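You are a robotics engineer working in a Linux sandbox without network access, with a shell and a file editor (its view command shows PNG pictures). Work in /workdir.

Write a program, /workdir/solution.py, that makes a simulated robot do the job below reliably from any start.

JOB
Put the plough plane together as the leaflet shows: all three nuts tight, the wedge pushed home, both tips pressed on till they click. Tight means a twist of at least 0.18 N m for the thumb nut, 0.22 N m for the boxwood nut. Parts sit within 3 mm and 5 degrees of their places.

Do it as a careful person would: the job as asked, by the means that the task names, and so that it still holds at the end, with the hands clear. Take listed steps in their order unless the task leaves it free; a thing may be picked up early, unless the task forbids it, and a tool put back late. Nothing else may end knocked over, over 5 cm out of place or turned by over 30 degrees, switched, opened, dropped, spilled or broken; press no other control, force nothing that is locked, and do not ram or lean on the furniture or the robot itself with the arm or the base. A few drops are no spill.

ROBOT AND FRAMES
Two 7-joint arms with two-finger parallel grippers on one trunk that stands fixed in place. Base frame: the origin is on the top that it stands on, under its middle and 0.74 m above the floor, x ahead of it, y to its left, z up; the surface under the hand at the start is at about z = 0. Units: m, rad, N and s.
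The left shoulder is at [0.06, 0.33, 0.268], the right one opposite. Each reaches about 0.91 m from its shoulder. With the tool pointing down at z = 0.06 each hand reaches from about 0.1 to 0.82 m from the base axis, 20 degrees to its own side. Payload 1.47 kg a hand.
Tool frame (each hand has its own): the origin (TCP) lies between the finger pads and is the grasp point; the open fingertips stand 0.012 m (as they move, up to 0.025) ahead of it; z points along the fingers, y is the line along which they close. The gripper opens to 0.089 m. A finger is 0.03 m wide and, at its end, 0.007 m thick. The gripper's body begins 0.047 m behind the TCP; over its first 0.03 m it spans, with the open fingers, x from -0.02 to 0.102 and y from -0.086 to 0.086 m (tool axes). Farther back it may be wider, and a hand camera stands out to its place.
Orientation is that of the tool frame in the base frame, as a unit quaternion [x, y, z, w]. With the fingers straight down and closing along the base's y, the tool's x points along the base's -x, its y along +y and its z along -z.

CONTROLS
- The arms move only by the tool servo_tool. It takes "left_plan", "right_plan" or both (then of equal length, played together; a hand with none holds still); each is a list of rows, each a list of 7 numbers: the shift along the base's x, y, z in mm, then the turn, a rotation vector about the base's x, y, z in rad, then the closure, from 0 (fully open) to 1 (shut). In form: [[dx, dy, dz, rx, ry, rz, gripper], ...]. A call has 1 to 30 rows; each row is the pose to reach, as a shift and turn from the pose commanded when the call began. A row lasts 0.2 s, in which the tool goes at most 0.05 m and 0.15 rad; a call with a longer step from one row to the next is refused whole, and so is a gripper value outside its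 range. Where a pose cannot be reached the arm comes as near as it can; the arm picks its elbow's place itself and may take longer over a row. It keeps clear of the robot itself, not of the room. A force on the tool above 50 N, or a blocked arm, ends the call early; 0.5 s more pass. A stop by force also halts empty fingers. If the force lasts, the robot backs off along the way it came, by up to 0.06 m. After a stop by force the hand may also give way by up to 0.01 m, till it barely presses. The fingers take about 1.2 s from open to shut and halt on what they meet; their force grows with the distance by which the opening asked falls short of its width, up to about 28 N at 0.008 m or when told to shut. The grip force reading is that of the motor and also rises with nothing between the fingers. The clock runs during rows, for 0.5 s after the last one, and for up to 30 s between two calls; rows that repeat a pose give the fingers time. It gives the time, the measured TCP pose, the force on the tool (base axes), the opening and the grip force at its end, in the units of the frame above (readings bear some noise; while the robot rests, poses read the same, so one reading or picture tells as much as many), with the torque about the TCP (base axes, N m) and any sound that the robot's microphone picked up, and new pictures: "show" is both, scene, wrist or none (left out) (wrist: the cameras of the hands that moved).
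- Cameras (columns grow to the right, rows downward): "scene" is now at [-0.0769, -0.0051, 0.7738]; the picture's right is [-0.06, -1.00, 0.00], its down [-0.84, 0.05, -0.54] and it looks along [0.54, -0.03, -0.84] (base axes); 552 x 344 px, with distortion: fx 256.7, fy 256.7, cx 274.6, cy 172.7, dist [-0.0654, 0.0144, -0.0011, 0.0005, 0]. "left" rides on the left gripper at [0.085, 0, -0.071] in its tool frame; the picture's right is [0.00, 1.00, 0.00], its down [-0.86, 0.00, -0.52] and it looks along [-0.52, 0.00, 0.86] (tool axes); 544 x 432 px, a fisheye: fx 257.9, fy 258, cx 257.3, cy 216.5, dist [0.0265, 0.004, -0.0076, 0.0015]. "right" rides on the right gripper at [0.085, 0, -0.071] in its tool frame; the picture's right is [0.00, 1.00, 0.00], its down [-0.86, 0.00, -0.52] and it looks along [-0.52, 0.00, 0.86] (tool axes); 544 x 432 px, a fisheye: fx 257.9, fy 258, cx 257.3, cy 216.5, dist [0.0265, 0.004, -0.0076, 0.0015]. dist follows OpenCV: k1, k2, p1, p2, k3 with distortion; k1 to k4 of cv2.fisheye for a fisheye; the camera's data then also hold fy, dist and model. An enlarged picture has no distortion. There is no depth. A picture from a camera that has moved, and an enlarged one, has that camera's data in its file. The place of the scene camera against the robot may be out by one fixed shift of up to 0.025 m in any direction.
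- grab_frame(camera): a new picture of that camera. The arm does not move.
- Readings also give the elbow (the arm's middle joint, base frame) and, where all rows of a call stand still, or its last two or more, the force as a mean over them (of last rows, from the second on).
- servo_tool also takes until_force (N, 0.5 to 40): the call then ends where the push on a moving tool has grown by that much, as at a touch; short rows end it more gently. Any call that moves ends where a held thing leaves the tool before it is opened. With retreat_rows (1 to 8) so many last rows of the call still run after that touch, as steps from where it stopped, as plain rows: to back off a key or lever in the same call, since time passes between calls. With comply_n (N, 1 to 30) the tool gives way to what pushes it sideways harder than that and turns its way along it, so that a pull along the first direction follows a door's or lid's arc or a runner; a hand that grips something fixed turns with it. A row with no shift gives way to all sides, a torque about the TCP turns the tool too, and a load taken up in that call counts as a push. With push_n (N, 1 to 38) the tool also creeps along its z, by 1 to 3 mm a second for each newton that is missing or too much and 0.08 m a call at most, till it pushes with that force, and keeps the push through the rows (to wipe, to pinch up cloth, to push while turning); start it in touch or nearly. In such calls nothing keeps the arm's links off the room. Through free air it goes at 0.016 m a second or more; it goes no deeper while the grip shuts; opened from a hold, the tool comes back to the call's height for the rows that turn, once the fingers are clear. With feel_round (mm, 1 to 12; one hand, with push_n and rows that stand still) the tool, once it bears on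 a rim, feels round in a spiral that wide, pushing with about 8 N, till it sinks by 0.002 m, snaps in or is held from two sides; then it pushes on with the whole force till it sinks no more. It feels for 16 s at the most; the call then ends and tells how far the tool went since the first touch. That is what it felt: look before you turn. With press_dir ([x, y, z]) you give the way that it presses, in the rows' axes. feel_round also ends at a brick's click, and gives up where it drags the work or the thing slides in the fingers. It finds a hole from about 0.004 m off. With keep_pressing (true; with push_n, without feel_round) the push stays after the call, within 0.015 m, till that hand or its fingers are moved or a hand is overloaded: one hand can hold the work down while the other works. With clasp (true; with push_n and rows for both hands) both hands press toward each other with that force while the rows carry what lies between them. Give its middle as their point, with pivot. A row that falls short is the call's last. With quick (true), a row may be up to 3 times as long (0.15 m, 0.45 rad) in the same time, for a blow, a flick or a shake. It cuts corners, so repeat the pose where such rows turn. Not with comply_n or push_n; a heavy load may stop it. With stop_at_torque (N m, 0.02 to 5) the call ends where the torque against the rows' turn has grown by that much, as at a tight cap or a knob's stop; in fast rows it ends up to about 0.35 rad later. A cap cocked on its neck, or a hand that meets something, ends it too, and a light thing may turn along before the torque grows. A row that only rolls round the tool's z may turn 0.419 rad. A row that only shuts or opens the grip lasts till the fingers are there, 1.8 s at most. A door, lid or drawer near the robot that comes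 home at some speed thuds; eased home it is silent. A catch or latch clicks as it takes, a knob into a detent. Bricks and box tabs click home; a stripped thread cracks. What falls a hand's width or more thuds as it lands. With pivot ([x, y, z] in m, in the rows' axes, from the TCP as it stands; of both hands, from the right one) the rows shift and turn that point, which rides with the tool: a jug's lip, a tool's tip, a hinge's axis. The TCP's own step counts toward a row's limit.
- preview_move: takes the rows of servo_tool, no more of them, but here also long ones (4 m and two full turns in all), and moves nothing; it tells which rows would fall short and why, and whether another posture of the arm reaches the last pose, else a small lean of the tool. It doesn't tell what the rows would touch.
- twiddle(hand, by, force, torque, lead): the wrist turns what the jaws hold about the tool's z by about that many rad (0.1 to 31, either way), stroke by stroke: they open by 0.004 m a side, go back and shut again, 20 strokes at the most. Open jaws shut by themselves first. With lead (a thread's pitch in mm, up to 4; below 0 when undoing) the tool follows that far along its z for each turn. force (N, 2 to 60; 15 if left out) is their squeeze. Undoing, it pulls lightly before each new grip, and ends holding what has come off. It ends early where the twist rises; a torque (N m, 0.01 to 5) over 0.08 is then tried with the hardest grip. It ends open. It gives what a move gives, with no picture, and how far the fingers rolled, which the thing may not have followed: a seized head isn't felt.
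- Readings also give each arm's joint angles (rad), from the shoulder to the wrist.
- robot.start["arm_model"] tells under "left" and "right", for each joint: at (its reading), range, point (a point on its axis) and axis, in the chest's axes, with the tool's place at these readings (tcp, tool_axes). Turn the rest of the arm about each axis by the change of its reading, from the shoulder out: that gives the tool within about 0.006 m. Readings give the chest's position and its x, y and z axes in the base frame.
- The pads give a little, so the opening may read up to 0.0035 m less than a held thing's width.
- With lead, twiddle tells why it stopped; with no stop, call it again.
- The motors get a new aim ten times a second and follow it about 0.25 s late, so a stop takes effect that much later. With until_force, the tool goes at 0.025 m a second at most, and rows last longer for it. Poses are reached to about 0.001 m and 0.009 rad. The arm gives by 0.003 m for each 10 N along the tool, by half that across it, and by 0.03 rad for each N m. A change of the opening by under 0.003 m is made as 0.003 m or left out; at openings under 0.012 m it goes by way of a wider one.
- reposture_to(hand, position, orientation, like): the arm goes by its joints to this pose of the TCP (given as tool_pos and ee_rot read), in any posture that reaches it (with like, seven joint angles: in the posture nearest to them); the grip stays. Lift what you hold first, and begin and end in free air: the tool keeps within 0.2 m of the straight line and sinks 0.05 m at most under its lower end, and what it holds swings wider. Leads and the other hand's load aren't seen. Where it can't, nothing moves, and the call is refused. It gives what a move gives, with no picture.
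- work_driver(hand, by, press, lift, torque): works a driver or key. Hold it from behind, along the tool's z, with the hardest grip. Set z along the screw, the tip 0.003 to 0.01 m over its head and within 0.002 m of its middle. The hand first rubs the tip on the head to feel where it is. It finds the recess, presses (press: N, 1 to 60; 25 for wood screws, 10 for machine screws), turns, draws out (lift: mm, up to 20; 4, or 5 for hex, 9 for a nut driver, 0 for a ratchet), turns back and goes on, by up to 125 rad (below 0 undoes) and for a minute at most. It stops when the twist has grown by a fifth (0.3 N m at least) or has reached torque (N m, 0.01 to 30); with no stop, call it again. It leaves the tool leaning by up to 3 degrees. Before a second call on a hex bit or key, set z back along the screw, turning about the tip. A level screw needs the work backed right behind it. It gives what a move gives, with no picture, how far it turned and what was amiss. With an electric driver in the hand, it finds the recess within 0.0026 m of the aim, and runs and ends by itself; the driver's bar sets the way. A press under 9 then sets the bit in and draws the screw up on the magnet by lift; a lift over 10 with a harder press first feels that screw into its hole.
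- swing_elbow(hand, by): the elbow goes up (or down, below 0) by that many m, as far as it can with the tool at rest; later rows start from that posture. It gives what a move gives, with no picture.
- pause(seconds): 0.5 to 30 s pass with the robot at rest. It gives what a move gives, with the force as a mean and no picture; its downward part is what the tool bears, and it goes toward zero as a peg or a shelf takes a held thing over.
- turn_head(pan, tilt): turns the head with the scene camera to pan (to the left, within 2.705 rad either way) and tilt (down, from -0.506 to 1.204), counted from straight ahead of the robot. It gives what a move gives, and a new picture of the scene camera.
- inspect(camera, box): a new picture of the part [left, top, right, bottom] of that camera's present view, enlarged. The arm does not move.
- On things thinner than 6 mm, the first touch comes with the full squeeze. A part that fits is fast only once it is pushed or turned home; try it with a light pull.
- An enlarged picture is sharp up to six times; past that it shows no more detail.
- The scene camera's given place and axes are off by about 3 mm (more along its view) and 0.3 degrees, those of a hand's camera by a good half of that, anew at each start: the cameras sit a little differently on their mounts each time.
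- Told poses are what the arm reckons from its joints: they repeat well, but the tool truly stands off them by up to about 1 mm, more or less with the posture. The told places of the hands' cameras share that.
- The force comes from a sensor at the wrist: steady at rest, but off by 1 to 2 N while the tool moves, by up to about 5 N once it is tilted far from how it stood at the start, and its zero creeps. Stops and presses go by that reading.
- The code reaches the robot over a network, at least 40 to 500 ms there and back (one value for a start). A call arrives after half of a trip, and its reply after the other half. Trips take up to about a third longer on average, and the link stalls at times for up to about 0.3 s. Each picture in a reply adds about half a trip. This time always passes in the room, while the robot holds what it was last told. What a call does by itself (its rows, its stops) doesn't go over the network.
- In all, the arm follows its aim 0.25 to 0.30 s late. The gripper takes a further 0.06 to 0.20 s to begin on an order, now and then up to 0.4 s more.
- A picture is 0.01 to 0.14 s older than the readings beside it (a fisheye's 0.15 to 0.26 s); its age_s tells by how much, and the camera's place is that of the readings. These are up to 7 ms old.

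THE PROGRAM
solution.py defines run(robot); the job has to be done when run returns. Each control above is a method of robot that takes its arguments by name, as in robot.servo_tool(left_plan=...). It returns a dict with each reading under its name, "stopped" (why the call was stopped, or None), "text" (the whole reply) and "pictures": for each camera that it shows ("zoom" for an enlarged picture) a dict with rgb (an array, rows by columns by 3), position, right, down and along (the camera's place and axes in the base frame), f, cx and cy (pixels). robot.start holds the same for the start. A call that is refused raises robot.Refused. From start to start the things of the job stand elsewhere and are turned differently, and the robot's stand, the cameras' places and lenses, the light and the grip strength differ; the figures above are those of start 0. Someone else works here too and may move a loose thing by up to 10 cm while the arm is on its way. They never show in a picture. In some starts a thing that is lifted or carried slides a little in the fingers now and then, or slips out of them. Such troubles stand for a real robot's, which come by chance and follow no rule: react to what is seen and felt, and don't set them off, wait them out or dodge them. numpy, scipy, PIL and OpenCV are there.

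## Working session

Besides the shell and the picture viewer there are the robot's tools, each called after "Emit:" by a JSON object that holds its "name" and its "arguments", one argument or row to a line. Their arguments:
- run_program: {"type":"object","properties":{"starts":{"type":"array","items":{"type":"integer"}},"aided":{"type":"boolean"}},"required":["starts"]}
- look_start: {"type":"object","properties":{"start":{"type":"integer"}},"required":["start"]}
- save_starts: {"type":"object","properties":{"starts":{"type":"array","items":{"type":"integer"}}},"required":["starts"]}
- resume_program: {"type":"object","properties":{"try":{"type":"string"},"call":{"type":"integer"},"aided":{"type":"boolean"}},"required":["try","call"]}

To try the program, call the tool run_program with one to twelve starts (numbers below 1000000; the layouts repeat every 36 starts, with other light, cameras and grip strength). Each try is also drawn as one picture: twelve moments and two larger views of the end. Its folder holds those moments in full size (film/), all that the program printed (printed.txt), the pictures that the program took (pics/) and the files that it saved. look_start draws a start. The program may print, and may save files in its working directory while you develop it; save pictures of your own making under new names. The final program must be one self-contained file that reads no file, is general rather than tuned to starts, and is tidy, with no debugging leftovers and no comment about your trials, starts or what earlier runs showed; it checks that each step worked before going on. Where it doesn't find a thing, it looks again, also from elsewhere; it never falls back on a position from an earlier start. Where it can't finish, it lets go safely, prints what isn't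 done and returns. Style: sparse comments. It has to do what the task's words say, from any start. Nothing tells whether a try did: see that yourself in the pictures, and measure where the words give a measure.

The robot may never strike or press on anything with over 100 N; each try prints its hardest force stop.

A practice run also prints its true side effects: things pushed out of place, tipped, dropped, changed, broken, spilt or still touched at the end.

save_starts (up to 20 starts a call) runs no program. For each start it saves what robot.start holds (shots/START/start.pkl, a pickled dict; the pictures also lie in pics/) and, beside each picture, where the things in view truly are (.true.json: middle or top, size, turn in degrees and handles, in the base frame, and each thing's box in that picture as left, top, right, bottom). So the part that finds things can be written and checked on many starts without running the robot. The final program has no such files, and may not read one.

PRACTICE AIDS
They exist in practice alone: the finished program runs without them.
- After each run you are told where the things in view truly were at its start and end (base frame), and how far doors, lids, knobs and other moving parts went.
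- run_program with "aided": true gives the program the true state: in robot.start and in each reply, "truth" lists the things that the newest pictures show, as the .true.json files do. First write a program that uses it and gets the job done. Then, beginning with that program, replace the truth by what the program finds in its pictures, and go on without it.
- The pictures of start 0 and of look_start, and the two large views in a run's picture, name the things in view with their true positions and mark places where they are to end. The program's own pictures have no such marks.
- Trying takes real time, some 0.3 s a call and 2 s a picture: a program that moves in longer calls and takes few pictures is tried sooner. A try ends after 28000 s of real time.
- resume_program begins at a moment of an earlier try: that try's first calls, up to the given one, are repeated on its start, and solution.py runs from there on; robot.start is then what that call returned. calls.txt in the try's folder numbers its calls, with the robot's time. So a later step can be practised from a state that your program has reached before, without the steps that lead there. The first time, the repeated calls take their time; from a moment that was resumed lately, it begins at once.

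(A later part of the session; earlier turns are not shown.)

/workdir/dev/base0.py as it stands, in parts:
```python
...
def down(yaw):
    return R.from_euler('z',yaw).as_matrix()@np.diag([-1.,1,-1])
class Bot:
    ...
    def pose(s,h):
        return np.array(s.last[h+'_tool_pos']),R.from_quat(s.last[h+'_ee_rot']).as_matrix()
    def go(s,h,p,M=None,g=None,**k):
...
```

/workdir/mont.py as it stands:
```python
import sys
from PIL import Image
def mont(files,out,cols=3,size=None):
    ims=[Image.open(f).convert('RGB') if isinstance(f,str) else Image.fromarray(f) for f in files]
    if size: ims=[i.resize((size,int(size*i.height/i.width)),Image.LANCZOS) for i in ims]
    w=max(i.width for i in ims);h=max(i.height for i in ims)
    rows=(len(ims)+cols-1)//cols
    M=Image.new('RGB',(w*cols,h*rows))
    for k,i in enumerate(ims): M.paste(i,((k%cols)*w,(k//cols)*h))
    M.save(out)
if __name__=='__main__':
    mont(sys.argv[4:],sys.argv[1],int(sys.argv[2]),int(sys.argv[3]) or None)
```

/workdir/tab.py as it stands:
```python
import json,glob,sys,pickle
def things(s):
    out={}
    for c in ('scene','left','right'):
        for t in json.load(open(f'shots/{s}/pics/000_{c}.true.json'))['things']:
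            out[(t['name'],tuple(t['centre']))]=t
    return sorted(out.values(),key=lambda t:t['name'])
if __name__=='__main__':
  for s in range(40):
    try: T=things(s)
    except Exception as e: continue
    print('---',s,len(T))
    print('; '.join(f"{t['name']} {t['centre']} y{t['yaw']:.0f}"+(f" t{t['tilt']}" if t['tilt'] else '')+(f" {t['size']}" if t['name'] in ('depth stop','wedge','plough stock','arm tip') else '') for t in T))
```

Emit:
{"name": "run_program", "arguments": {
  "starts": [30]
}}

```text
start 30: the program ran to its end; ended at 23 s after 12 calls; force stops 0; side effects: none; picture: runs/007_start30/film.png
truly, at the start (base frame, m): plough stock middle [0.295, -0.117, 0.02], turned 88.0 degrees; wedge middle [0.126, -0.039, 0.006], turned -27.0 degrees; depth stop middle [0.597, 0.184, 0.009], turned -141.0 degrees; spacer collar middle [0.267, 0.098, 0.006], turned -174.0 degrees; brass washer middle [0.695, -0.035, 0.019], turned 0.0 degrees; spacer collar middle [0.499, -0.049, 0.006], turned -1.0 degrees; brass washer middle [0.75, -0.035, 0.019], turned 0.0 degrees; thumb nut middle [0.604, 0.233, 0.008], turned -166.0 degrees; boxwood nut middle [0.393, -0.098, 0.008], turned -135.0 degrees; arm tip middle [0.351, 0.142, 0.009], turned 134.0 degrees; boxwood nut middle [0.494, 0.214, 0.008], turned -92.0 degrees; arm tip middle [0.514, -0.102, 0.009], turned -99.0 degrees; leaflet middle [0.48, 0.374, 0.133], turned -2.0 degrees; plough fence middle [0.5, 0.056, 0.061], turned 0.0 degrees
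truly, at the end (base frame, m): plough stock middle [0.295, -0.117, 0.02], turned 88.0 degrees; wedge middle [0.126, -0.039, 0.006], turned -27.0 degrees; depth stop middle [0.597, 0.184, 0.009], turned -141.0 degrees; spacer collar middle [0.267, 0.098, 0.006], turned -174.0 degrees; brass washer middle [0.695, -0.035, 0.019], turned 0.0 degrees; spacer collar middle [0.499, -0.049, 0.006], turned -1.0 degrees; brass washer middle [0.75, -0.035, 0.019], turned 0.0 degrees; thumb nut middle [0.604, 0.233, 0.008], turned -166.0 degrees; boxwood nut middle [0.393, -0.098, 0.008], turned -135.0 degrees; arm tip middle [0.351, 0.142, 0.009], turned 134.0 degrees; boxwood nut middle [0.494, 0.214, 0.008], turned -92.0 degrees; arm tip middle [0.514, -0.102, 0.009], turned -99.0 degrees; leaflet middle [0.48, 0.374, 0.133], turned -2.0 degrees; plough fence middle [0.5, 0.056, 0.061], turned 0.0 degrees
[0.438, -0.365, -0.093, 2.169, -0.033, 1.335, -2.782] [0.012, 0.3582, 0.5601]
stopped stopped in row 4 (left hand): the arm was blocked; the commanded pose is now the measured one
time_s: 3.9
left_tool_pos: [0.3751, 0.2397, 0.3459]
left_ee_rot: [0.002, 1.0, -0.001, 0.003]
left_force: [0.2, 0.0, 0.0]
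left_ft_torque: [-0.01, 0.04, 0.0]
left_grip_width: 0.089
left_finger_force: 0.1
left_joint angles: [0.349, -0.515, -0.052, 2.185, -0.026, 1.464, -2.838]
left_elbow: [-0.032, 0.366, 0.549]
right_tool_pos: [0.4284, -0.1741, 0.2896]
right_ee_rot: [0.0, 1.0, 0.0, 0.0]
right_force: [0.1, -0.1, 0.1]
right_ft_torque: [0.02, 0.01, 0.01]
right_grip_width: 0.089
right_finger_force: 0.1
right_joint angles: [1.433, -0.445, -0.866, 2.124, -0.344, 1.33, -2.438]
right_elbow: [0.087, -0.4301, 0.5471]
left joints allow a turn about the tool's z of: [1.571, -6.283]
the left forearm leant on something, up to 44 N
chest position: [0.0001, -0.0, 0.2681]
chest axes: [[1.0, 0.0, 0.0], [0.0, 1.0, 0.0], [0.0, 0.0, 1.0]]
head pan, tilt: [1.0, 0.499]
hardest press of base, trunk or arm so far: 43 N
stops so far: 1
stopped in row 4 (left hand): the arm was blocked; the commanded pose is now the measured one
{'stopped': None, 'text': 'right hand would fall short: row 1, 2 (row 1: the arm is stretched; short by 0.189 m and 0.0 rad; no clear posture reaches the last pose from here)', 'right hand would fall short': 'row 1, 2 (row 1: the arm is stretched; short by 0.189 m and 0.0 rad; no clear posture reaches the last pose from here)', 'pictures': {}}
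time_s: 23.0
left_tool_pos: [0.3751, 0.2396, 0.3459]
left_ee_rot: [0.002, 1.0, -0.001, 0.003]
left_force: [0.3, -0.1, 0.1]
left_ft_torque: [0.02, 0.06, -0.01]
left_grip_width: 0.089
left_finger_force: 0.1
left_joint angles: [0.349, -0.515, -0.052, 2.185, -0.026, 1.464, -2.838]
left_elbow: [-0.032, 0.366, 0.549]
right_tool_pos: [0.1532, -0.088, 0.2921]
right_ee_rot: [0.921, -0.246, -0.293, -0.078]
right_force: [-0.4, -0.1, 0.1]
right_ft_torque: [0.04, -0.06, -0.02]
right_grip_width: 0.089
right_finger_force: 0.0
right_joint angles: [-0.148, -0.855, 0.546, 2.473, 0.815, 1.922, 0.752]
right_elbow: [-0.125, -0.275, 0.494]
chest position: [0.0001, -0.0, 0.2681]
chest axes: [[1.0, 0.0, 0.0], [0.0, 1.0, 0.0], [0.0, 0.0, 1.0]]
head pan, tilt: [-0.002, 1.197]
hardest press of base, trunk or arm so far: 43 N
stops so far: 1
```

```bash
cd /workdir; D=runs/007_start30; python3 mont.py /tmp/m1.png 3 0 $D/h?.png
```

```text
(no output)
```

View /tmp/m1.png

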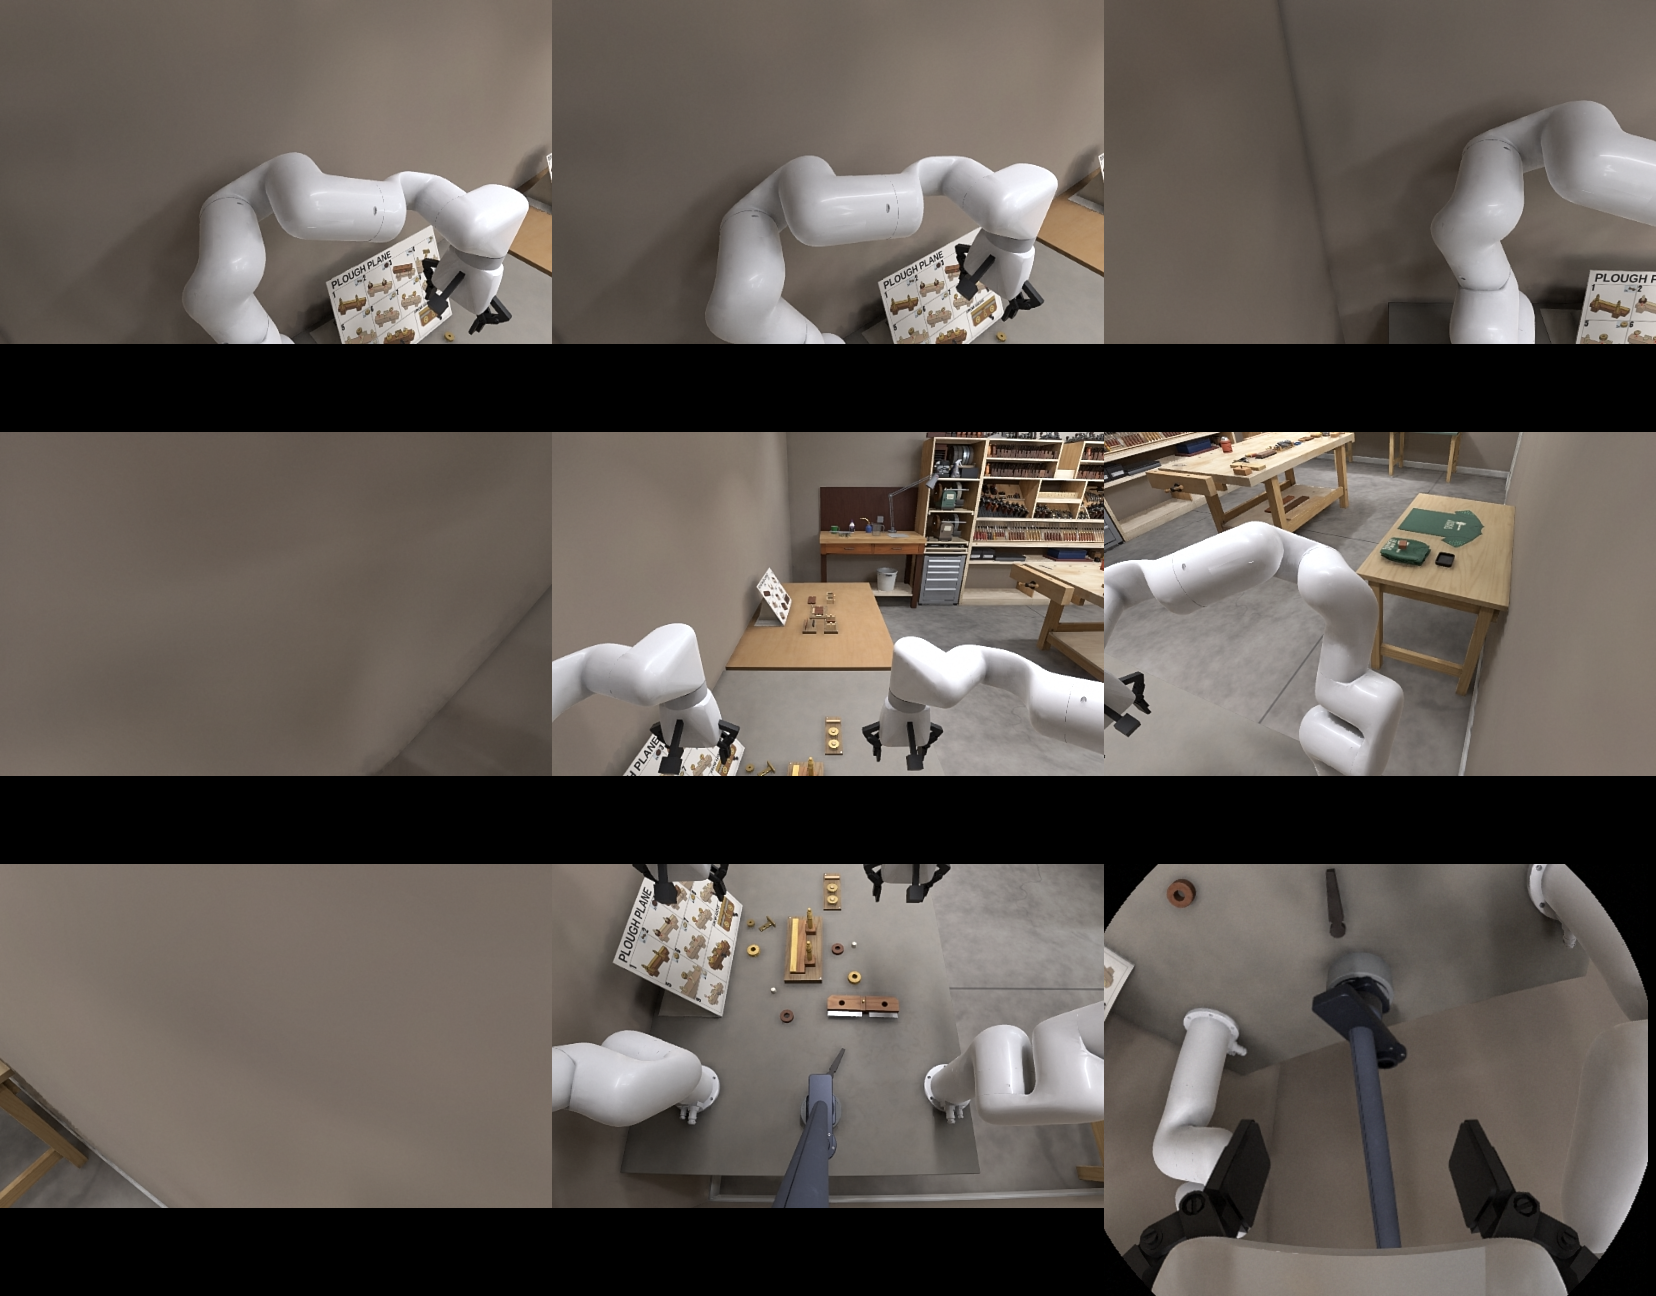

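```bash
cd /workdir
cat > dev/kin0.py <<'E'
import numpy as np
from scipy.spatial.transform import Rotation as R
def unit(v): return np.asarray(v,float)/np.linalg.norm(v)
class Kin:
    def __init__(s,m,chest):
        s.at=np.array(m['at']); s.lo,s.hi=np.array(m['range']).T
        s.P=np.array(m['point'])+chest; s.A=np.array([unit(a) for a in m['axis']])
        s.tcp=np.array(m['tcp'])+chest; s.M=np.array(m['tool_axes']).T
        P,A=s.P,s.A
        S,U,E,W,F=P[1],P[2],P[3],P[4],P[6]
        up=unit(U-S); fore=A[4]*np.sign(A[4]@(W-E)); K=W-fore*(fore@(W-E))
        z=s.M[:,2]
        caps=[(1,S-0.01*A[1],S+0.06*A[1],.055),(2,S+0.06*A[1],S+0.16*up,.052),(2,S+0.16*up,S+0.2*up,.05),
              (3,S+0.2*up,E+0.055*A[3],.05),(3,E+0.06*A[3],E,.052),(4,E,K+0.06*fore,.052),(4,K+0.06*fore,K+0.19*fore,.048),
              (5,K+0.2*fore,W+0.035*A[5],.042),(6,W,F-0.0*z,.045),(6,F,F+0.03*z,.045)]
        s.caps=caps
    def frames(s,q):
        Rm=np.eye(3);t=np.zeros(3);out=[(Rm,t)]
        for i in range(7):
            r=R.from_rotvec(s.A[i]*(q[i]-s.at[i])).as_matrix()
            t=t+Rm@(s.P[i]-r@s.P[i]); Rm=Rm@r; out.append((Rm,t))
        return out
    def fk(s,q):
        Rm,t=s.frames(q)[7]; return Rm@s.tcp+t,Rm@s.M
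    def jac(s,q):
        F=s.frames(q); p=F[7][0]@s.tcp+F[7][1]; J=np.zeros((6,7))
        for i in range(7):
            a=F[i][0]@s.A[i]; o=F[i][0]@s.P[i]+F[i][1]; J[:3,i]=np.cross(a,p-o); J[3:,i]=a
        return J
    def spheres(s,q):
        F=s.frames(q); out=[]
        for l,a,b,r in s.caps:
            for t in np.linspace(0,1,4): out.append((F[l][0]@(a+(b-a)*t)+F[l][1],r))
        return out
def proj(c,P):
    import cv2
    d=np.atleast_2d(P)-c['position']; v=d@np.array([c['right'],c['down'],c['along']]).T
    K=np.array([[c['f'],0,c['cx']],[0,c.get('fy',c['f']),c['cy']],[0,0,1]])
    if c.get('model')=='fisheye': return cv2.fisheye.distortPoints((v[:,:2]/v[:,2:])[None],K,np.array(c['dist']))[0]
    return cv2.projectPoints(v,np.zeros(3),np.zeros(3),K,np.array(c.get('dist',np.zeros(5)),float))[0][:,0]
def ray(c,uv):
    import cv2
    uv=np.atleast_2d(np.array(uv,float))
    K=np.array([[c['f'],0,c['cx']],[0,c.get('fy',c['f']),c['cy']],[0,0,1]])
    if c.get('model')=='fisheye': n=cv2.fisheye.undistortPoints(uv[None],K,np.array(c['dist']))[0]
    else: n=cv2.undistortPoints(uv[None],K,np.array(c.get('dist',np.zeros(5)),float))[:,0]
    return np.c_[n,np.ones(len(n))]@np.array([c['right'],c['down'],c['along']])
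def onz(c,uv,z):
    d=ray(c,uv); return c['position']+d*((z-c['position'][2])/d[:,2:])
E
cat > /tmp/t.py <<'E'
import sys,pickle,cv2; sys.path.insert(0,'dev'); sys.path.insert(0,'.')
from kin0 import *
from mont import mont
d=pickle.load(open('shots/30/start.pkl','rb'))
K={h:Kin(d['arm_model'][h],np.array(d['chest position'])) for h in('left','right')}
q={'left':[0.349, -0.515, -0.052, 2.185, -0.026, 1.464, -2.838],'right':[1.433, -0.445, -0.866, 2.124, -0.344, 1.33, -2.438]}
ims=[]
for n in ('h1','h5','h7','h4'):
    c=pickle.load(open(f'runs/007_start30/{n}.pkl','rb')); im=cv2.resize(c['rgb'],None,fx=1.5,fy=1.5)
    for h in K:
        for p,r in K[h].spheres(q[h]):
            v=p-c['position']
            if v@c['along']<0.5*np.linalg.norm(v): continue
            a=unit(np.cross(v,[0.3,0.2,1]));b=unit(np.cross(v,a));t=np.linspace(0,6.283,24)
            uv=proj(c,p+r*(np.cos(t)[:,None]*a+np.sin(t)[:,None]*b))
            cv2.polylines(im,[np.int32(uv*1.5)],True,(255,0,0),1)
    ims.append(im)
mont(ims,'/tmp/m1.png',2)
print('maxy',max(p[1]+r for p,r in K['left'].spheres(q['left'])))
c=pickle.load(open(f'runs/007_start30/h7.pkl','rb'))
print(onz(c,[(69,307),(427,309),(380,0)],0),onz(c,[(159,330),(450,332)],-0.74))
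c=pickle.load(open(f'runs/007_start30/h4.pkl','rb'))
print(onz(c,[(176,237),(340,237),(213,152)],0),onz(c,[(241,165)],-0.74))
E
python3 /tmp/t.py
```

```text
maxy 0.47553942074252725
[[-1.47542854e-01  4.98732821e-01  0.00000000e+00]
 [-1.49174483e-01 -3.64405096e-01  0.00000000e+00]
 [ 8.85337095e-01 -3.90595177e-01  1.11022302e-16]] [[-0.28692536  0.53323691 -0.74      ]
 [-0.30446931 -0.81285899 -0.74      ]]
[[ 1.13709761e+00  4.77701371e-01  0.00000000e+00]
 [ 1.14077919e+00 -3.12876131e-01  0.00000000e+00]
 [ 2.40153540e+00  5.41654668e-01 -1.11022302e-16]] [[ 3.98108405  0.49651222 -0.74      ]]
```

View /tmp/m1.png

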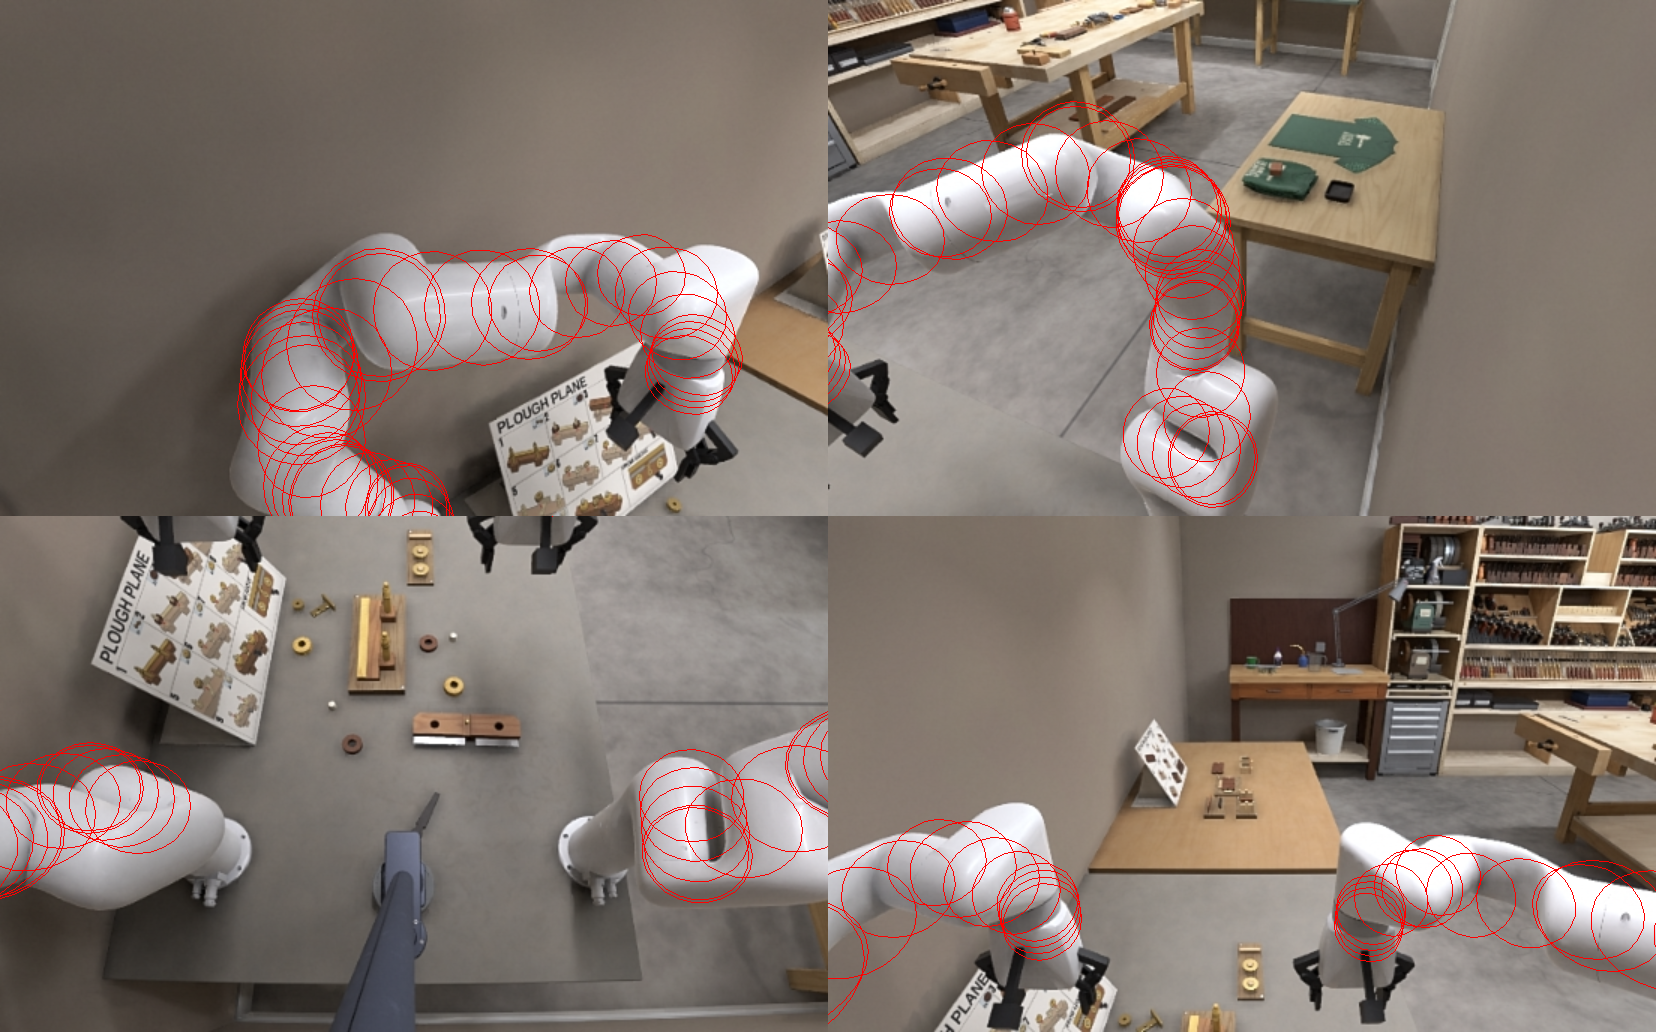

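```bash
cd /workdir; cat dev/base0.py > solution.py; cat >> solution.py <<'E'
def run(robot):
    b=Bot(robot); log=[]
    h='right'
    def step(p,M=None):
        p0,M0=b.pose(h)
        if M is None: M=M0
        w=R.from_matrix(M@M0.T).as_rotvec(); p=np.array(p)
        n=int(np.ceil(max(np.linalg.norm(p-p0)/0.04,np.linalg.norm(w)/0.13,1)))
        for i in range(1,n+1):
            q0=b.last[h+'_joint angles']
            b.go(h,p0+(p-p0)*i/n,R.from_rotvec(w*i/n).as_matrix()@M0)
            log.append((q0,b.last[h+'_joint angles'],b.last[h+'_elbow']))
    def still(n):
        for i in range(n):
            r=robot.servo_tool(right_plan=[[0,0,0,0,0,0,0]]*10); b.last=r; print('still',r[h+'_joint angles'],r[h+'_elbow'])
    still(2)
    step([0.6,-0.2,0.15]); step([0.4,-0.1,0.15]); step([0.25,-0.05,0.15]); step([0.45,-0.3,0.15]); step([0.45,-0.1,0.2],down(1.0)); step([0.45,-0.1,0.2],down(-1.0)); step([0.45,-0.15,0.2],down(0))
    still(2)
    r=robot.swing_elbow(hand=h,by=0.1); b.last=r; print(r['text'])
    still(3)
    step([0.6,-0.2,0.15]); step([0.4,-0.1,0.15]); step([0.25,-0.05,0.15]); step([0.45,-0.3,0.15]); step([0.45,-0.15,0.2],down(0))
    r=robot.reposture_to(hand=h,position=[0.45,-0.15,0.2],orientation=[0,1,0,0],like=[-0.3,-0.3,0.6,2.3,0.2,1.3,-2.8]); b.last=r; print(r['text'])
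    still(3)
    step([0.6,-0.2,0.15]); step([0.4,-0.1,0.15]); step([0.25,-0.05,0.15]); step([0.45,-0.3,0.15]); step([0.45,-0.15,0.2],down(0))
    pickle.dump(log,open('log.pkl','wb'))
E
```

```text
(no output)
```

Emit:
{"name": "run_program", "arguments": {
  "starts": [30]
}}

```text
start 30: the program ran to its end; ended at 128 s after 125 calls; force stops 0; side effects: none; picture: runs/008_start30/film.png
truly, at the start (base frame, m): plough stock middle [0.295, -0.117, 0.02], turned 88.0 degrees; wedge middle [0.126, -0.039, 0.006], turned -27.0 degrees; depth stop middle [0.597, 0.184, 0.009], turned -141.0 degrees; spacer collar middle [0.267, 0.098, 0.006], turned -174.0 degrees; brass washer middle [0.695, -0.035, 0.019], turned 0.0 degrees; spacer collar middle [0.499, -0.049, 0.006], turned -1.0 degrees; brass washer middle [0.75, -0.035, 0.019], turned 0.0 degrees; thumb nut middle [0.604, 0.233, 0.008], turned -166.0 degrees; boxwood nut middle [0.393, -0.098, 0.008], turned -135.0 degrees; arm tip middle [0.351, 0.142, 0.009], turned 134.0 degrees; boxwood nut middle [0.494, 0.214, 0.008], turned -92.0 degrees; arm tip middle [0.514, -0.102, 0.009], turned -99.0 degrees; leaflet middle [0.48, 0.374, 0.133], turned -2.0 degrees; plough fence middle [0.5, 0.056, 0.061], turned 0.0 degrees
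truly, at the end (base frame, m): plough stock middle [0.295, -0.117, 0.02], turned 88.0 degrees; wedge middle [0.126, -0.039, 0.006], turned -27.0 degrees; depth stop middle [0.597, 0.184, 0.009], turned -141.0 degrees; spacer collar middle [0.267, 0.098, 0.006], turned -174.0 degrees; brass washer middle [0.695, -0.035, 0.019], turned 0.0 degrees; spacer collar middle [0.499, -0.049, 0.006], turned -1.0 degrees; brass washer middle [0.75, -0.035, 0.019], turned 0.0 degrees; thumb nut middle [0.604, 0.233, 0.008], turned -166.0 degrees; boxwood nut middle [0.393, -0.098, 0.008], turned -135.0 degrees; arm tip middle [0.351, 0.142, 0.009], turned 134.0 degrees; boxwood nut middle [0.494, 0.214, 0.008], turned -92.0 degrees; arm tip middle [0.514, -0.102, 0.009], turned -99.0 degrees; plough fence middle [0.5, 0.056, 0.061], turned 0.0 degrees; leaflet middle [0.48, 0.374, 0.133], turned -2.0 degrees
still [1.435, -0.445, -0.867, 2.124, -0.344, 1.33, -2.438] [0.087, -0.4301, 0.5471]
still [1.435, -0.445, -0.867, 2.124, -0.344, 1.33, -2.438] [0.087, -0.4301, 0.5471]
still [1.932, -0.585, -1.326, 2.201, -0.62, 1.176, -2.217] [0.1611, -0.4541, 0.5189]
still [1.932, -0.585, -1.326, 2.201, -0.62, 1.176, -2.217] [0.1611, -0.4541, 0.5189]
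time_s: 63.4
left_tool_pos: [0.4126, 0.2098, 0.3087]
left_ee_rot: [0.0, 1.0, 0.0, 0.0]
left_force: [-0.2, -0.1, 0.0]
left_ft_torque: [0.02, -0.03, 0.0]
left_grip_width: 0.089
left_finger_force: 0.1
left_joint angles: [0.438, -0.363, -0.093, 2.169, -0.033, 1.335, -2.782]
left_elbow: [0.012, 0.3582, 0.5601]
right_tool_pos: [0.4502, -0.1499, 0.1993]
right_ee_rot: [0.0, 1.0, 0.0, 0.0]
right_force: [0.0, 0.2, 0.3]
right_ft_torque: [-0.02, 0.0, 0.01]
right_grip_width: 0.089
right_finger_force: 0.1
right_joint angles: [1.185, -0.134, -0.73, 2.236, -0.106, 1.009, -2.627]
right_elbow: [0.0919, -0.3441, 0.5639]
right hand out of reach, approached as far as the arm can: row 1
chest position: [0.0001, -0.0, 0.2681]
chest axes: [[1.0, 0.0, 0.0], [0.0, 1.0, 0.0], [0.0, 0.0, 1.0]]
head pan, tilt: [-0.07, 1.03]
still [1.189, -0.136, -0.733, 2.236, -0.106, 1.009, -2.625] [0.0919, -0.3441, 0.5639]
still [1.189, -0.136, -0.733, 2.236, -0.106, 1.009, -2.625] [0.0919, -0.3441, 0.5639]
still [1.189, -0.136, -0.733, 2.236, -0.106, 1.009, -2.625] [0.0919, -0.3441, 0.5639]
time_s: 97.1
left_tool_pos: [0.4126, 0.2098, 0.3087]
left_ee_rot: [0.0, 1.0, 0.0, 0.0]
left_force: [-0.1, -0.1, 0.2]
left_ft_torque: [0.02, -0.01, -0.01]
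left_grip_width: 0.089
left_finger_force: 0.0
left_joint angles: [0.438, -0.365, -0.093, 2.169, -0.033, 1.333, -2.782]
left_elbow: [0.012, 0.3582, 0.5601]
right_tool_pos: [0.4497, -0.1495, 0.2005]
right_ee_rot: [0.001, 1.0, -0.001, 0.0]
right_force: [-0.4, 0.1, 0.4]
right_ft_torque: [-0.01, -0.07, 0.0]
right_grip_width: 0.089
right_finger_force: 0.0
right_joint angles: [0.017, -0.11, 0.407, 2.236, 0.049, 1.009, -2.744]
right_elbow: [0.075, -0.3091, 0.565]
chest position: [0.0001, -0.0, 0.2681]
chest axes: [[1.0, 0.0, 0.0], [0.0, 1.0, 0.0], [0.0, 0.0, 1.0]]
head pan, tilt: [-0.07, 1.03]
still [0.019, -0.11, 0.405, 2.236, 0.049, 1.009, -2.744] [0.075, -0.3091, 0.565]
still [0.019, -0.11, 0.405, 2.236, 0.049, 1.009, -2.744] [0.075, -0.3091, 0.565]
still [0.019, -0.11, 0.405, 2.236, 0.049, 1.009, -2.744] [0.075, -0.3091, 0.565]
```

```bash
cd /workdir; cat > /tmp/t.py <<'E'
import sys,pickle,cv2; sys.path.insert(0,'dev'); sys.path.insert(0,'.')
from kin0 import *
np.set_printoptions(precision=3,suppress=True,linewidth=200)
d=pickle.load(open('shots/30/start.pkl','rb'))
K=Kin(d['arm_model']['right'],np.array(d['chest position']))
log=pickle.load(open('runs/008_start30/log.pkl','rb'))
rows=[]
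for k,(a,b,e) in enumerate(log):
    a=np.array(a);b=np.array(b);m=(a+b)/2
    n=np.linalg.svd(K.jac(m))[2][-1]; n*=np.sign(n[0])
    rows.append((m,b-a,n))
    if k%2==0: print(k,b,'dq',b-a,'n',n,'null %.3f'%(n@(b-a)))
E
python3 /tmp/t.py
```

```text
0 [ 1.477 -0.337 -0.99   2.103 -0.295  1.241 -2.531] dq [ 0.042  0.108 -0.123 -0.021  0.049 -0.089 -0.093] n [ 0.652 -0.323 -0.469 -0.026 -0.368  0.121  0.315] null -0.007
2 [ 1.552  0.105 -1.281  2.03   0.113  1.086 -2.923] dq [ 0.009  0.288 -0.134 -0.042  0.295 -0.068 -0.258] n [ 0.715 -0.074 -0.686 -0.001 -0.087  0.003  0.068] null 0.034
4 [ 0.915  0.318 -0.728  1.89   0.248  1.023 -3.06 ] dq [-0.359  0.042  0.347 -0.065 -0.03  -0.047  0.005] n [ 0.573  0.217 -0.675 -0.017  0.331  0.068 -0.234] null -0.444
6 [ 0.749  0.302 -0.508  1.936  0.183  0.942 -2.988] dq [ 0.067 -0.101  0.003  0.135 -0.051 -0.053  0.075] n [ 0.604  0.119 -0.686 -0.012  0.318  0.048 -0.217] null -0.010
8 [ 0.852  0.129 -0.473  2.136  0.072  0.899 -2.803] dq [ 0.049 -0.082  0.024  0.092 -0.057 -0.01   0.101] n [ 0.675  0.061 -0.704 -0.003  0.17   0.012 -0.124] null -0.011
10 [ 0.918 -0.033 -0.4    2.314 -0.014  0.859 -2.611] dq [ 0.031 -0.07   0.043  0.071 -0.044  0.004  0.103] n [ 0.707  0.001 -0.707 -0.     0.002  0.    -0.002] null -0.009
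12 [ 0.974 -0.178 -0.29   2.463 -0.073  0.843 -2.405] dq [ 0.026 -0.077  0.059  0.077 -0.022 -0.002  0.101] n [ 0.701 -0.032 -0.692 -0.002 -0.135  0.006  0.105] null -0.007
14 [ 1.087 -0.302 -0.216  2.583 -0.091  0.85  -2.199] dq [ 0.031 -0.056  0.07   0.051  0.007  0.007  0.098] n [ 0.674 -0.045 -0.666 -0.005 -0.247  0.017  0.195] null -0.006
16 [ 1.077 -0.387 -0.209  2.658 -0.098  0.855 -2.196] dq [-0.049 -0.04  -0.061  0.028 -0.028  0.009 -0.084] n [ 0.648 -0.04  -0.647 -0.005 -0.313  0.019  0.248] null -0.003
18 [ 0.977 -0.419 -0.319  2.674 -0.176  0.866 -2.346] dq [-0.051 -0.007 -0.052  0.004 -0.043  0.002 -0.072] n [ 0.632 -0.074 -0.631 -0.01  -0.346  0.04   0.275] null -0.004
20 [ 0.89  -0.41  -0.45   2.649 -0.229  0.862 -2.522] dq [-0.044  0.012 -0.059 -0.014 -0.034 -0.011 -0.079] n [ 0.628 -0.109 -0.622 -0.014 -0.353  0.056  0.281] null -0.003
22 [ 0.834 -0.333 -0.583  2.567 -0.243  0.86  -2.705] dq [-0.025  0.044 -0.058 -0.042 -0.009 -0.007 -0.084] n [ 0.64  -0.133 -0.628 -0.015 -0.328  0.059  0.26 ] null -0.004
24 [ 0.812 -0.215 -0.73   2.457 -0.178  0.843 -2.93 ] dq [-0.008  0.069 -0.072 -0.058  0.04  -0.01  -0.113] n [ 0.664 -0.133 -0.648 -0.01  -0.273  0.04   0.213] null -0.003
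26 [ 0.946 -0.208 -0.731  2.407 -0.168  0.89  -3.06 ] dq [ 0.094  0.003 -0.031 -0.029  0.008  0.024 -0.065] n [ 0.68  -0.12  -0.658 -0.008 -0.234  0.03   0.183] null 0.071
28 [ 1.478 -0.307 -1.112  2.337 -0.326  0.965 -3.061] dq [ 0.239 -0.056 -0.161 -0.042 -0.076  0.045  0.   ] n [ 0.616 -0.273 -0.557 -0.021 -0.375  0.087  0.294] null 0.286
30 [ 1.878 -0.459 -1.332  2.239 -0.513  1.07  -3.054] dq [ 0.176 -0.079 -0.086 -0.051 -0.089  0.051  0.007] n [ 0.39  -0.508 -0.24  -0.049 -0.547  0.227  0.423] null 0.195
32 [ 2.189 -0.688 -1.422  2.108 -0.724  1.246 -3.061] dq [ 0.14  -0.114 -0.022 -0.063 -0.108  0.085 -0.003] n [ 0.19  -0.607  0.064 -0.065 -0.546  0.36   0.4  ] null 0.187
34 [ 2.192 -0.689 -1.422  2.107 -0.726  1.248 -2.805] dq [-0.009  0.032 -0.007  0.004  0.03  -0.023  0.111] n [ 0.168 -0.616  0.117 -0.066 -0.528  0.395  0.374] null -0.006
36 [ 2.176 -0.628 -1.435  2.112 -0.674  1.213 -2.592] dq [-0.009  0.032 -0.006  0.002  0.028 -0.019  0.112] n [ 0.166 -0.61   0.101 -0.065 -0.544  0.369  0.392] null -0.000
38 [ 2.157 -0.567 -1.443  2.121 -0.618  1.176 -2.388] dq [-0.014  0.03  -0.007  0.009  0.026 -0.025  0.106] n [ 0.17  -0.604  0.08  -0.063 -0.56   0.339  0.41 ] null -0.001
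40 [ 2.136 -0.504 -1.45   2.129 -0.557  1.138 -2.183] dq [-0.011  0.032 -0.007  0.003  0.029 -0.019  0.1  ] n [ 0.176 -0.595  0.054 -0.06  -0.576  0.306  0.427] null -0.001
42 [ 2.128 -0.433 -1.461  2.128 -0.49   1.119 -1.988] dq [-0.005  0.036 -0.007  0.     0.032 -0.007  0.096] n [ 0.182 -0.587  0.034 -0.056 -0.59   0.271  0.443] null -0.001
44 [ 2.1   -0.37  -1.456  2.133 -0.417  1.089 -1.789] dq [-0.005  0.033 -0.006 -0.005  0.035 -0.007  0.089] n [ 0.21  -0.574 -0.011 -0.05  -0.602  0.231  0.456] null -0.002
46 [ 2.08  -0.304 -1.464  2.14  -0.34   1.065 -1.595] dq [-0.007  0.031 -0.007  0.002  0.042 -0.008  0.096] n [ 0.229 -0.563 -0.046 -0.043 -0.611  0.19   0.467] null -0.001
48 [ 2.04  -0.248 -1.436  2.147 -0.286  1.047 -1.389] dq [-0.018  0.033  0.006  0.002  0.039 -0.005  0.096] n [ 0.304 -0.539 -0.136 -0.036 -0.601  0.156  0.461] null -0.004
50 [ 2.007 -0.326 -1.401  2.159 -0.375  1.075 -1.588] dq [-0.007 -0.033  0.007  0.002 -0.042  0.019 -0.099] n [ 0.326 -0.537 -0.154 -0.041 -0.586  0.18   0.451] null -0.002
52 [ 1.972 -0.417 -1.372  2.176 -0.457  1.1   -1.805] dq [-0.012 -0.038  0.007  0.008 -0.042  0.011 -0.107] n [ 0.31  -0.552 -0.123 -0.049 -0.577  0.226  0.444] null -0.005
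54 [ 1.957 -0.511 -1.349  2.187 -0.55   1.145 -2.005] dq [ 0.    -0.038 -0.002  0.    -0.03   0.023 -0.115] n [ 0.3   -0.567 -0.093 -0.056 -0.56   0.281  0.429] null -0.004
56 [ 1.93  -0.586 -1.325  2.201 -0.621  1.176 -2.218] dq [-0.011 -0.036  0.01   0.005 -0.033  0.019 -0.11 ] n [ 0.291 -0.579 -0.067 -0.061 -0.544  0.321  0.415] null -0.005
58 [ 1.117  0.108 -0.798  2.093  0.094  0.976 -2.873] dq [-0.049  0.122 -0.018 -0.073  0.104 -0.01  -0.122] n [ 0.699  0.033 -0.711 -0.001  0.057  0.002 -0.043] null -0.006
60 [ 0.946  0.349 -0.75   1.904  0.281  0.997 -3.07 ] dq [-0.094  0.112  0.032 -0.098  0.079  0.016 -0.085] n [ 0.602  0.171 -0.682 -0.014  0.306  0.056 -0.216] null -0.014
62 [ 0.766  0.304 -0.524  1.934  0.182  0.942 -2.985] dq [ 0.068 -0.101  0.003  0.131 -0.052 -0.051  0.078] n [ 0.602  0.124 -0.685 -0.012  0.321  0.048 -0.219] null -0.012
64 [ 0.867  0.127 -0.49   2.142  0.072  0.887 -2.806] dq [ 0.047 -0.084  0.021  0.096 -0.054 -0.026  0.095] n [ 0.675  0.063 -0.704 -0.003  0.171  0.012 -0.125] null -0.010
66 [ 0.937 -0.031 -0.415  2.313 -0.023  0.857 -2.604] dq [ 0.031 -0.071  0.044  0.074 -0.042 -0.007  0.1  ] n [ 0.707  0.002 -0.707 -0.     0.005  0.    -0.004] null -0.010
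68 [ 0.991 -0.175 -0.309  2.461 -0.075  0.846 -2.412] dq [ 0.024 -0.079  0.058  0.08  -0.026 -0.002  0.098] n [ 0.701 -0.033 -0.692 -0.002 -0.132  0.006  0.103] null -0.007
70 [ 1.107 -0.298 -0.237  2.578 -0.098  0.853 -2.204] dq [ 0.089 -0.059  0.009  0.053 -0.016  0.005  0.11 ] n [ 0.676 -0.043 -0.668 -0.004 -0.242  0.016  0.191] null 0.081
72 [ 1.094 -0.38  -0.222  2.646 -0.108  0.869 -2.189] dq [-0.049 -0.038 -0.058  0.026 -0.031  0.009 -0.081] n [ 0.652 -0.043 -0.648 -0.006 -0.305  0.021  0.243] null -0.003
74 [ 0.993 -0.419 -0.332  2.667 -0.185  0.883 -2.339] dq [-0.051 -0.011 -0.053  0.004 -0.042  0.007 -0.07 ] n [ 0.635 -0.077 -0.632 -0.011 -0.34   0.042  0.272] null -0.003
76 [ 0.913 -0.396 -0.468  2.628 -0.229  0.89  -2.525] dq [-0.035  0.021 -0.07  -0.028 -0.014  0.007 -0.097] n [ 0.634 -0.111 -0.625 -0.015 -0.342  0.059  0.274] null -0.002
78 [ 0.853 -0.332 -0.597  2.559 -0.248  0.873 -2.705] dq [-0.021  0.045 -0.061 -0.049 -0.002  0.    -0.087] n [ 0.641 -0.136 -0.627 -0.016 -0.326  0.062  0.259] null -0.002
80 [ 0.829 -0.202 -0.74   2.438 -0.183  0.867 -2.929] dq [-0.005  0.076 -0.075 -0.072  0.047  0.003 -0.128] n [ 0.669 -0.131 -0.651 -0.01  -0.261  0.041  0.205] null -0.002
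82 [ 0.899 -0.192 -0.614  2.368 -0.145  0.934 -2.766] dq [ 0.033  0.005  0.06  -0.037  0.017  0.032  0.079] n [ 0.692 -0.098 -0.667 -0.006 -0.202  0.024  0.16 ] null -0.007
84 [ 0.969 -0.117 -0.522  2.238 -0.073  1.007 -2.649] dq [ 0.032  0.037  0.049 -0.064  0.021  0.035  0.072] n [ 0.709 -0.058 -0.683 -0.002 -0.13   0.009  0.103] null -0.008
86 [-0.016  0.082  0.367  2.093 -0.038  0.974 -2.768] dq [-0.014  0.092 -0.019 -0.073 -0.04  -0.012 -0.01 ] n [ 0.703 -0.01  -0.71   0.     0.033 -0.    -0.025] null 0.002
88 [-0.035  0.276  0.33   1.913 -0.108  0.972 -2.798] dq [-0.009  0.098 -0.019 -0.094 -0.033  0.005 -0.014] n [ 0.659 -0.053 -0.707  0.003  0.203 -0.014 -0.145] null -0.003
90 [-0.026  0.286  0.335  1.929 -0.117  0.944 -2.775] dq [ 0.012 -0.091  0.023  0.13   0.019 -0.044  0.038] n [ 0.624 -0.07  -0.696  0.007  0.287 -0.026 -0.197] null -0.002
92 [ 0.009  0.126  0.389  2.138 -0.059  0.895 -2.707] dq [ 0.021 -0.073  0.028  0.096  0.034 -0.018  0.035] n [ 0.68  -0.044 -0.706  0.002  0.155 -0.009 -0.114] null -0.001
94 [ 0.068 -0.031  0.452  2.314  0.014  0.853 -2.63 ] dq [ 0.037 -0.076  0.033  0.085  0.026 -0.02   0.054] n [ 0.707 -0.002 -0.707 -0.     0.007  0.    -0.006] null 0.003
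96 [ 0.155 -0.183  0.513  2.452  0.12   0.857 -2.56 ] dq [ 0.049 -0.084  0.031  0.073  0.057  0.     0.035] n [ 0.699  0.053 -0.689  0.003 -0.145 -0.01   0.113] null 0.004
98 [ 0.281 -0.34   0.574  2.571  0.241  0.878 -2.47 ] dq [ 0.065 -0.069  0.031  0.049  0.058  0.012  0.05 ] n [ 0.657  0.12  -0.643  0.012 -0.291 -0.047  0.231] null 0.009
100 [ 0.297 -0.431  0.565  2.634  0.295  0.904 -2.51 ] dq [-0.026 -0.016 -0.077  0.026 -0.021  0.002 -0.091] n [ 0.619  0.168 -0.601  0.022 -0.365 -0.089  0.293] null 0.009
102 [ 0.225 -0.433  0.428  2.665  0.225  0.888 -2.67 ] dq [-0.039  0.003 -0.066  0.012 -0.04  -0.014 -0.078] n [ 0.624  0.125 -0.615  0.017 -0.359 -0.069  0.288] null 0.010
104 [ 0.134 -0.372  0.302  2.634  0.141  0.874 -2.817] dq [-0.044  0.033 -0.061 -0.014 -0.042 -0.016 -0.075] n [ 0.643  0.081 -0.636  0.01  -0.325 -0.04   0.26 ] null 0.008
106 [ 0.051 -0.272  0.188  2.559  0.066  0.859 -2.953] dq [-0.042  0.065 -0.058 -0.05  -0.035 -0.001 -0.071] n [ 0.668  0.043 -0.661  0.004 -0.267 -0.017  0.212] null 0.007
108 [ 0.098 -0.154 -0.016  2.449 -0.007  0.845 -3.058] dq [ 0.084  0.061 -0.156 -0.056 -0.045 -0.012 -0.042] n [ 0.695  0.008 -0.686  0.    -0.168 -0.002  0.131] null 0.168
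110 [ 0.18  -0.15   0.082  2.363  0.021  0.93  -2.894] dq [ 0.042  0.014  0.045 -0.054  0.021  0.045  0.073] n [ 0.704  0.007 -0.688  0.    -0.137 -0.001  0.108] null 0.004
112 [ 0.253 -0.101  0.173  2.234  0.026  1.009 -2.731] dq [ 0.037  0.032  0.04  -0.075  0.014  0.047  0.07 ] n [ 0.711  0.013 -0.692  0.    -0.098 -0.002  0.078] null 0.003
```

```bash
cd /workdir
cat > dev/a_geom.py <<'E'
import cv2
import numpy as np
from scipy import ndimage
from scipy.spatial.transform import Rotation

HANDS = ("left", "right")
UP = np.array([0.0, 0.0, 1.0])
MM = 0.001


class Failed(Exception):
    """A step did not work."""


# ---------------------------------------------------------------- geometry

def vec(*values):
    return np.array(values, float)


def norm(v):
    return np.linalg.norm(v, axis=-1)


def unit(v):
    v = np.asarray(v, float)
    return v / np.maximum(norm(v), 1e-12)[..., None]


def rot(v):
    return Rotation.from_rotvec(np.array(v, float)).as_matrix()


def rotvec(m):
    return Rotation.from_matrix(m).as_rotvec()


def wrap(a):
    return (a + np.pi) % (2 * np.pi) - np.pi


def heading(v):
    return np.arctan2(v[1], v[0])


def level(a):
    return vec(np.cos(a), np.sin(a), 0)


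class Pose:
    def __init__(self, p=(0, 0, 0), m=None):
        self.p = np.array(p, float)
        self.m = np.eye(3) if m is None else np.array(m, float)

    def __call__(self, points):
        return np.asarray(points, float) @ self.m.T + self.p

    def __mul__(self, other):
        return Pose(self(other.p), self.m @ other.m)

    def inv(self):
        return Pose(-self.m.T @ self.p, self.m.T)

    def shifted(self, d):
        return Pose(self.p + d, self.m)

    def turned(self, w, about=None):
        about = self.p if about is None else about
        return Pose(about + rot(w) @ (self.p - about), rot(w) @ self.m)

    def toward(self, other, t):
        return Pose(self.p + t * (other.p - self.p), rot(t * rotvec(other.m @ self.m.T)) @ self.m)

    def gap(self, other):
        return norm(other.p - self.p), norm(rotvec(other.m @ self.m.T))

    @property
    def yaw(self):
        return np.arctan2(self.m[1, 0] - self.m[0, 1], self.m[0, 0] + self.m[1, 1])

    @property
    def tilt(self):
        return np.arccos(min(1.0, abs(self.m[2, 2])))


def flat(p, yaw=0.0):
    return Pose(p, rot(UP * yaw))


def pointing(yaw, lean=0.0):
    """Tool axes with the camera toward `yaw` and the fingers leant that way by `lean`."""
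    return rot(UP * yaw) @ rot([0, -lean, 0]) @ np.diag([1.0, -1.0, -1.0])


def grid(xs, ys, zs):
    return np.stack(np.meshgrid(xs, ys, zs, indexing="ij"), -1).reshape(-1, 3).astype(float)
E
cat > /tmp/t.py <<'E'
import sys,pickle,cv2; sys.path.insert(0,'dev'); sys.path.insert(0,'.')
from kin0 import *
np.set_printoptions(precision=5,suppress=True,linewidth=200)
out=[];pp=[]
for s in range(40):
    d=pickle.load(open(f'shots/{s}/start.pkl','rb'))
    for h in('left','right'):
        c=d['pictures'][h]; M=R.from_quat(d[h+'_ee_rot']).as_matrix()
        out.append(M.T@np.array([c['right'],c['down'],c['along']]).T); pp.append(M.T@(c['position']-d[h+'_tool_pos']))
print(np.mean(out,0),np.std(out,0),np.mean(pp,0),np.std(pp,0))
print([pickle.load(open(f'shots/{s}/start.pkl','rb'))['pictures']['left']['dist'] for s in range(3)])
E
python3 /tmp/t.py
```

```text
[[ 0.00008 -0.85588 -0.51717]
 [ 1.       0.00017 -0.00015]
 [ 0.00021 -0.51717  0.85588]] [[0.00111 0.00059 0.00097]
 [0.      0.00106 0.00101]
 [0.00098 0.00097 0.00059]] [ 0.08504  0.00002 -0.07027] [0.00064 0.00071 0.00017]
[array([ 0.0265,  0.004 , -0.0076,  0.0015]), array([ 0.0265,  0.004 , -0.0076,  0.0015]), array([ 0.0265,  0.004 , -0.0076,  0.0015])]
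```

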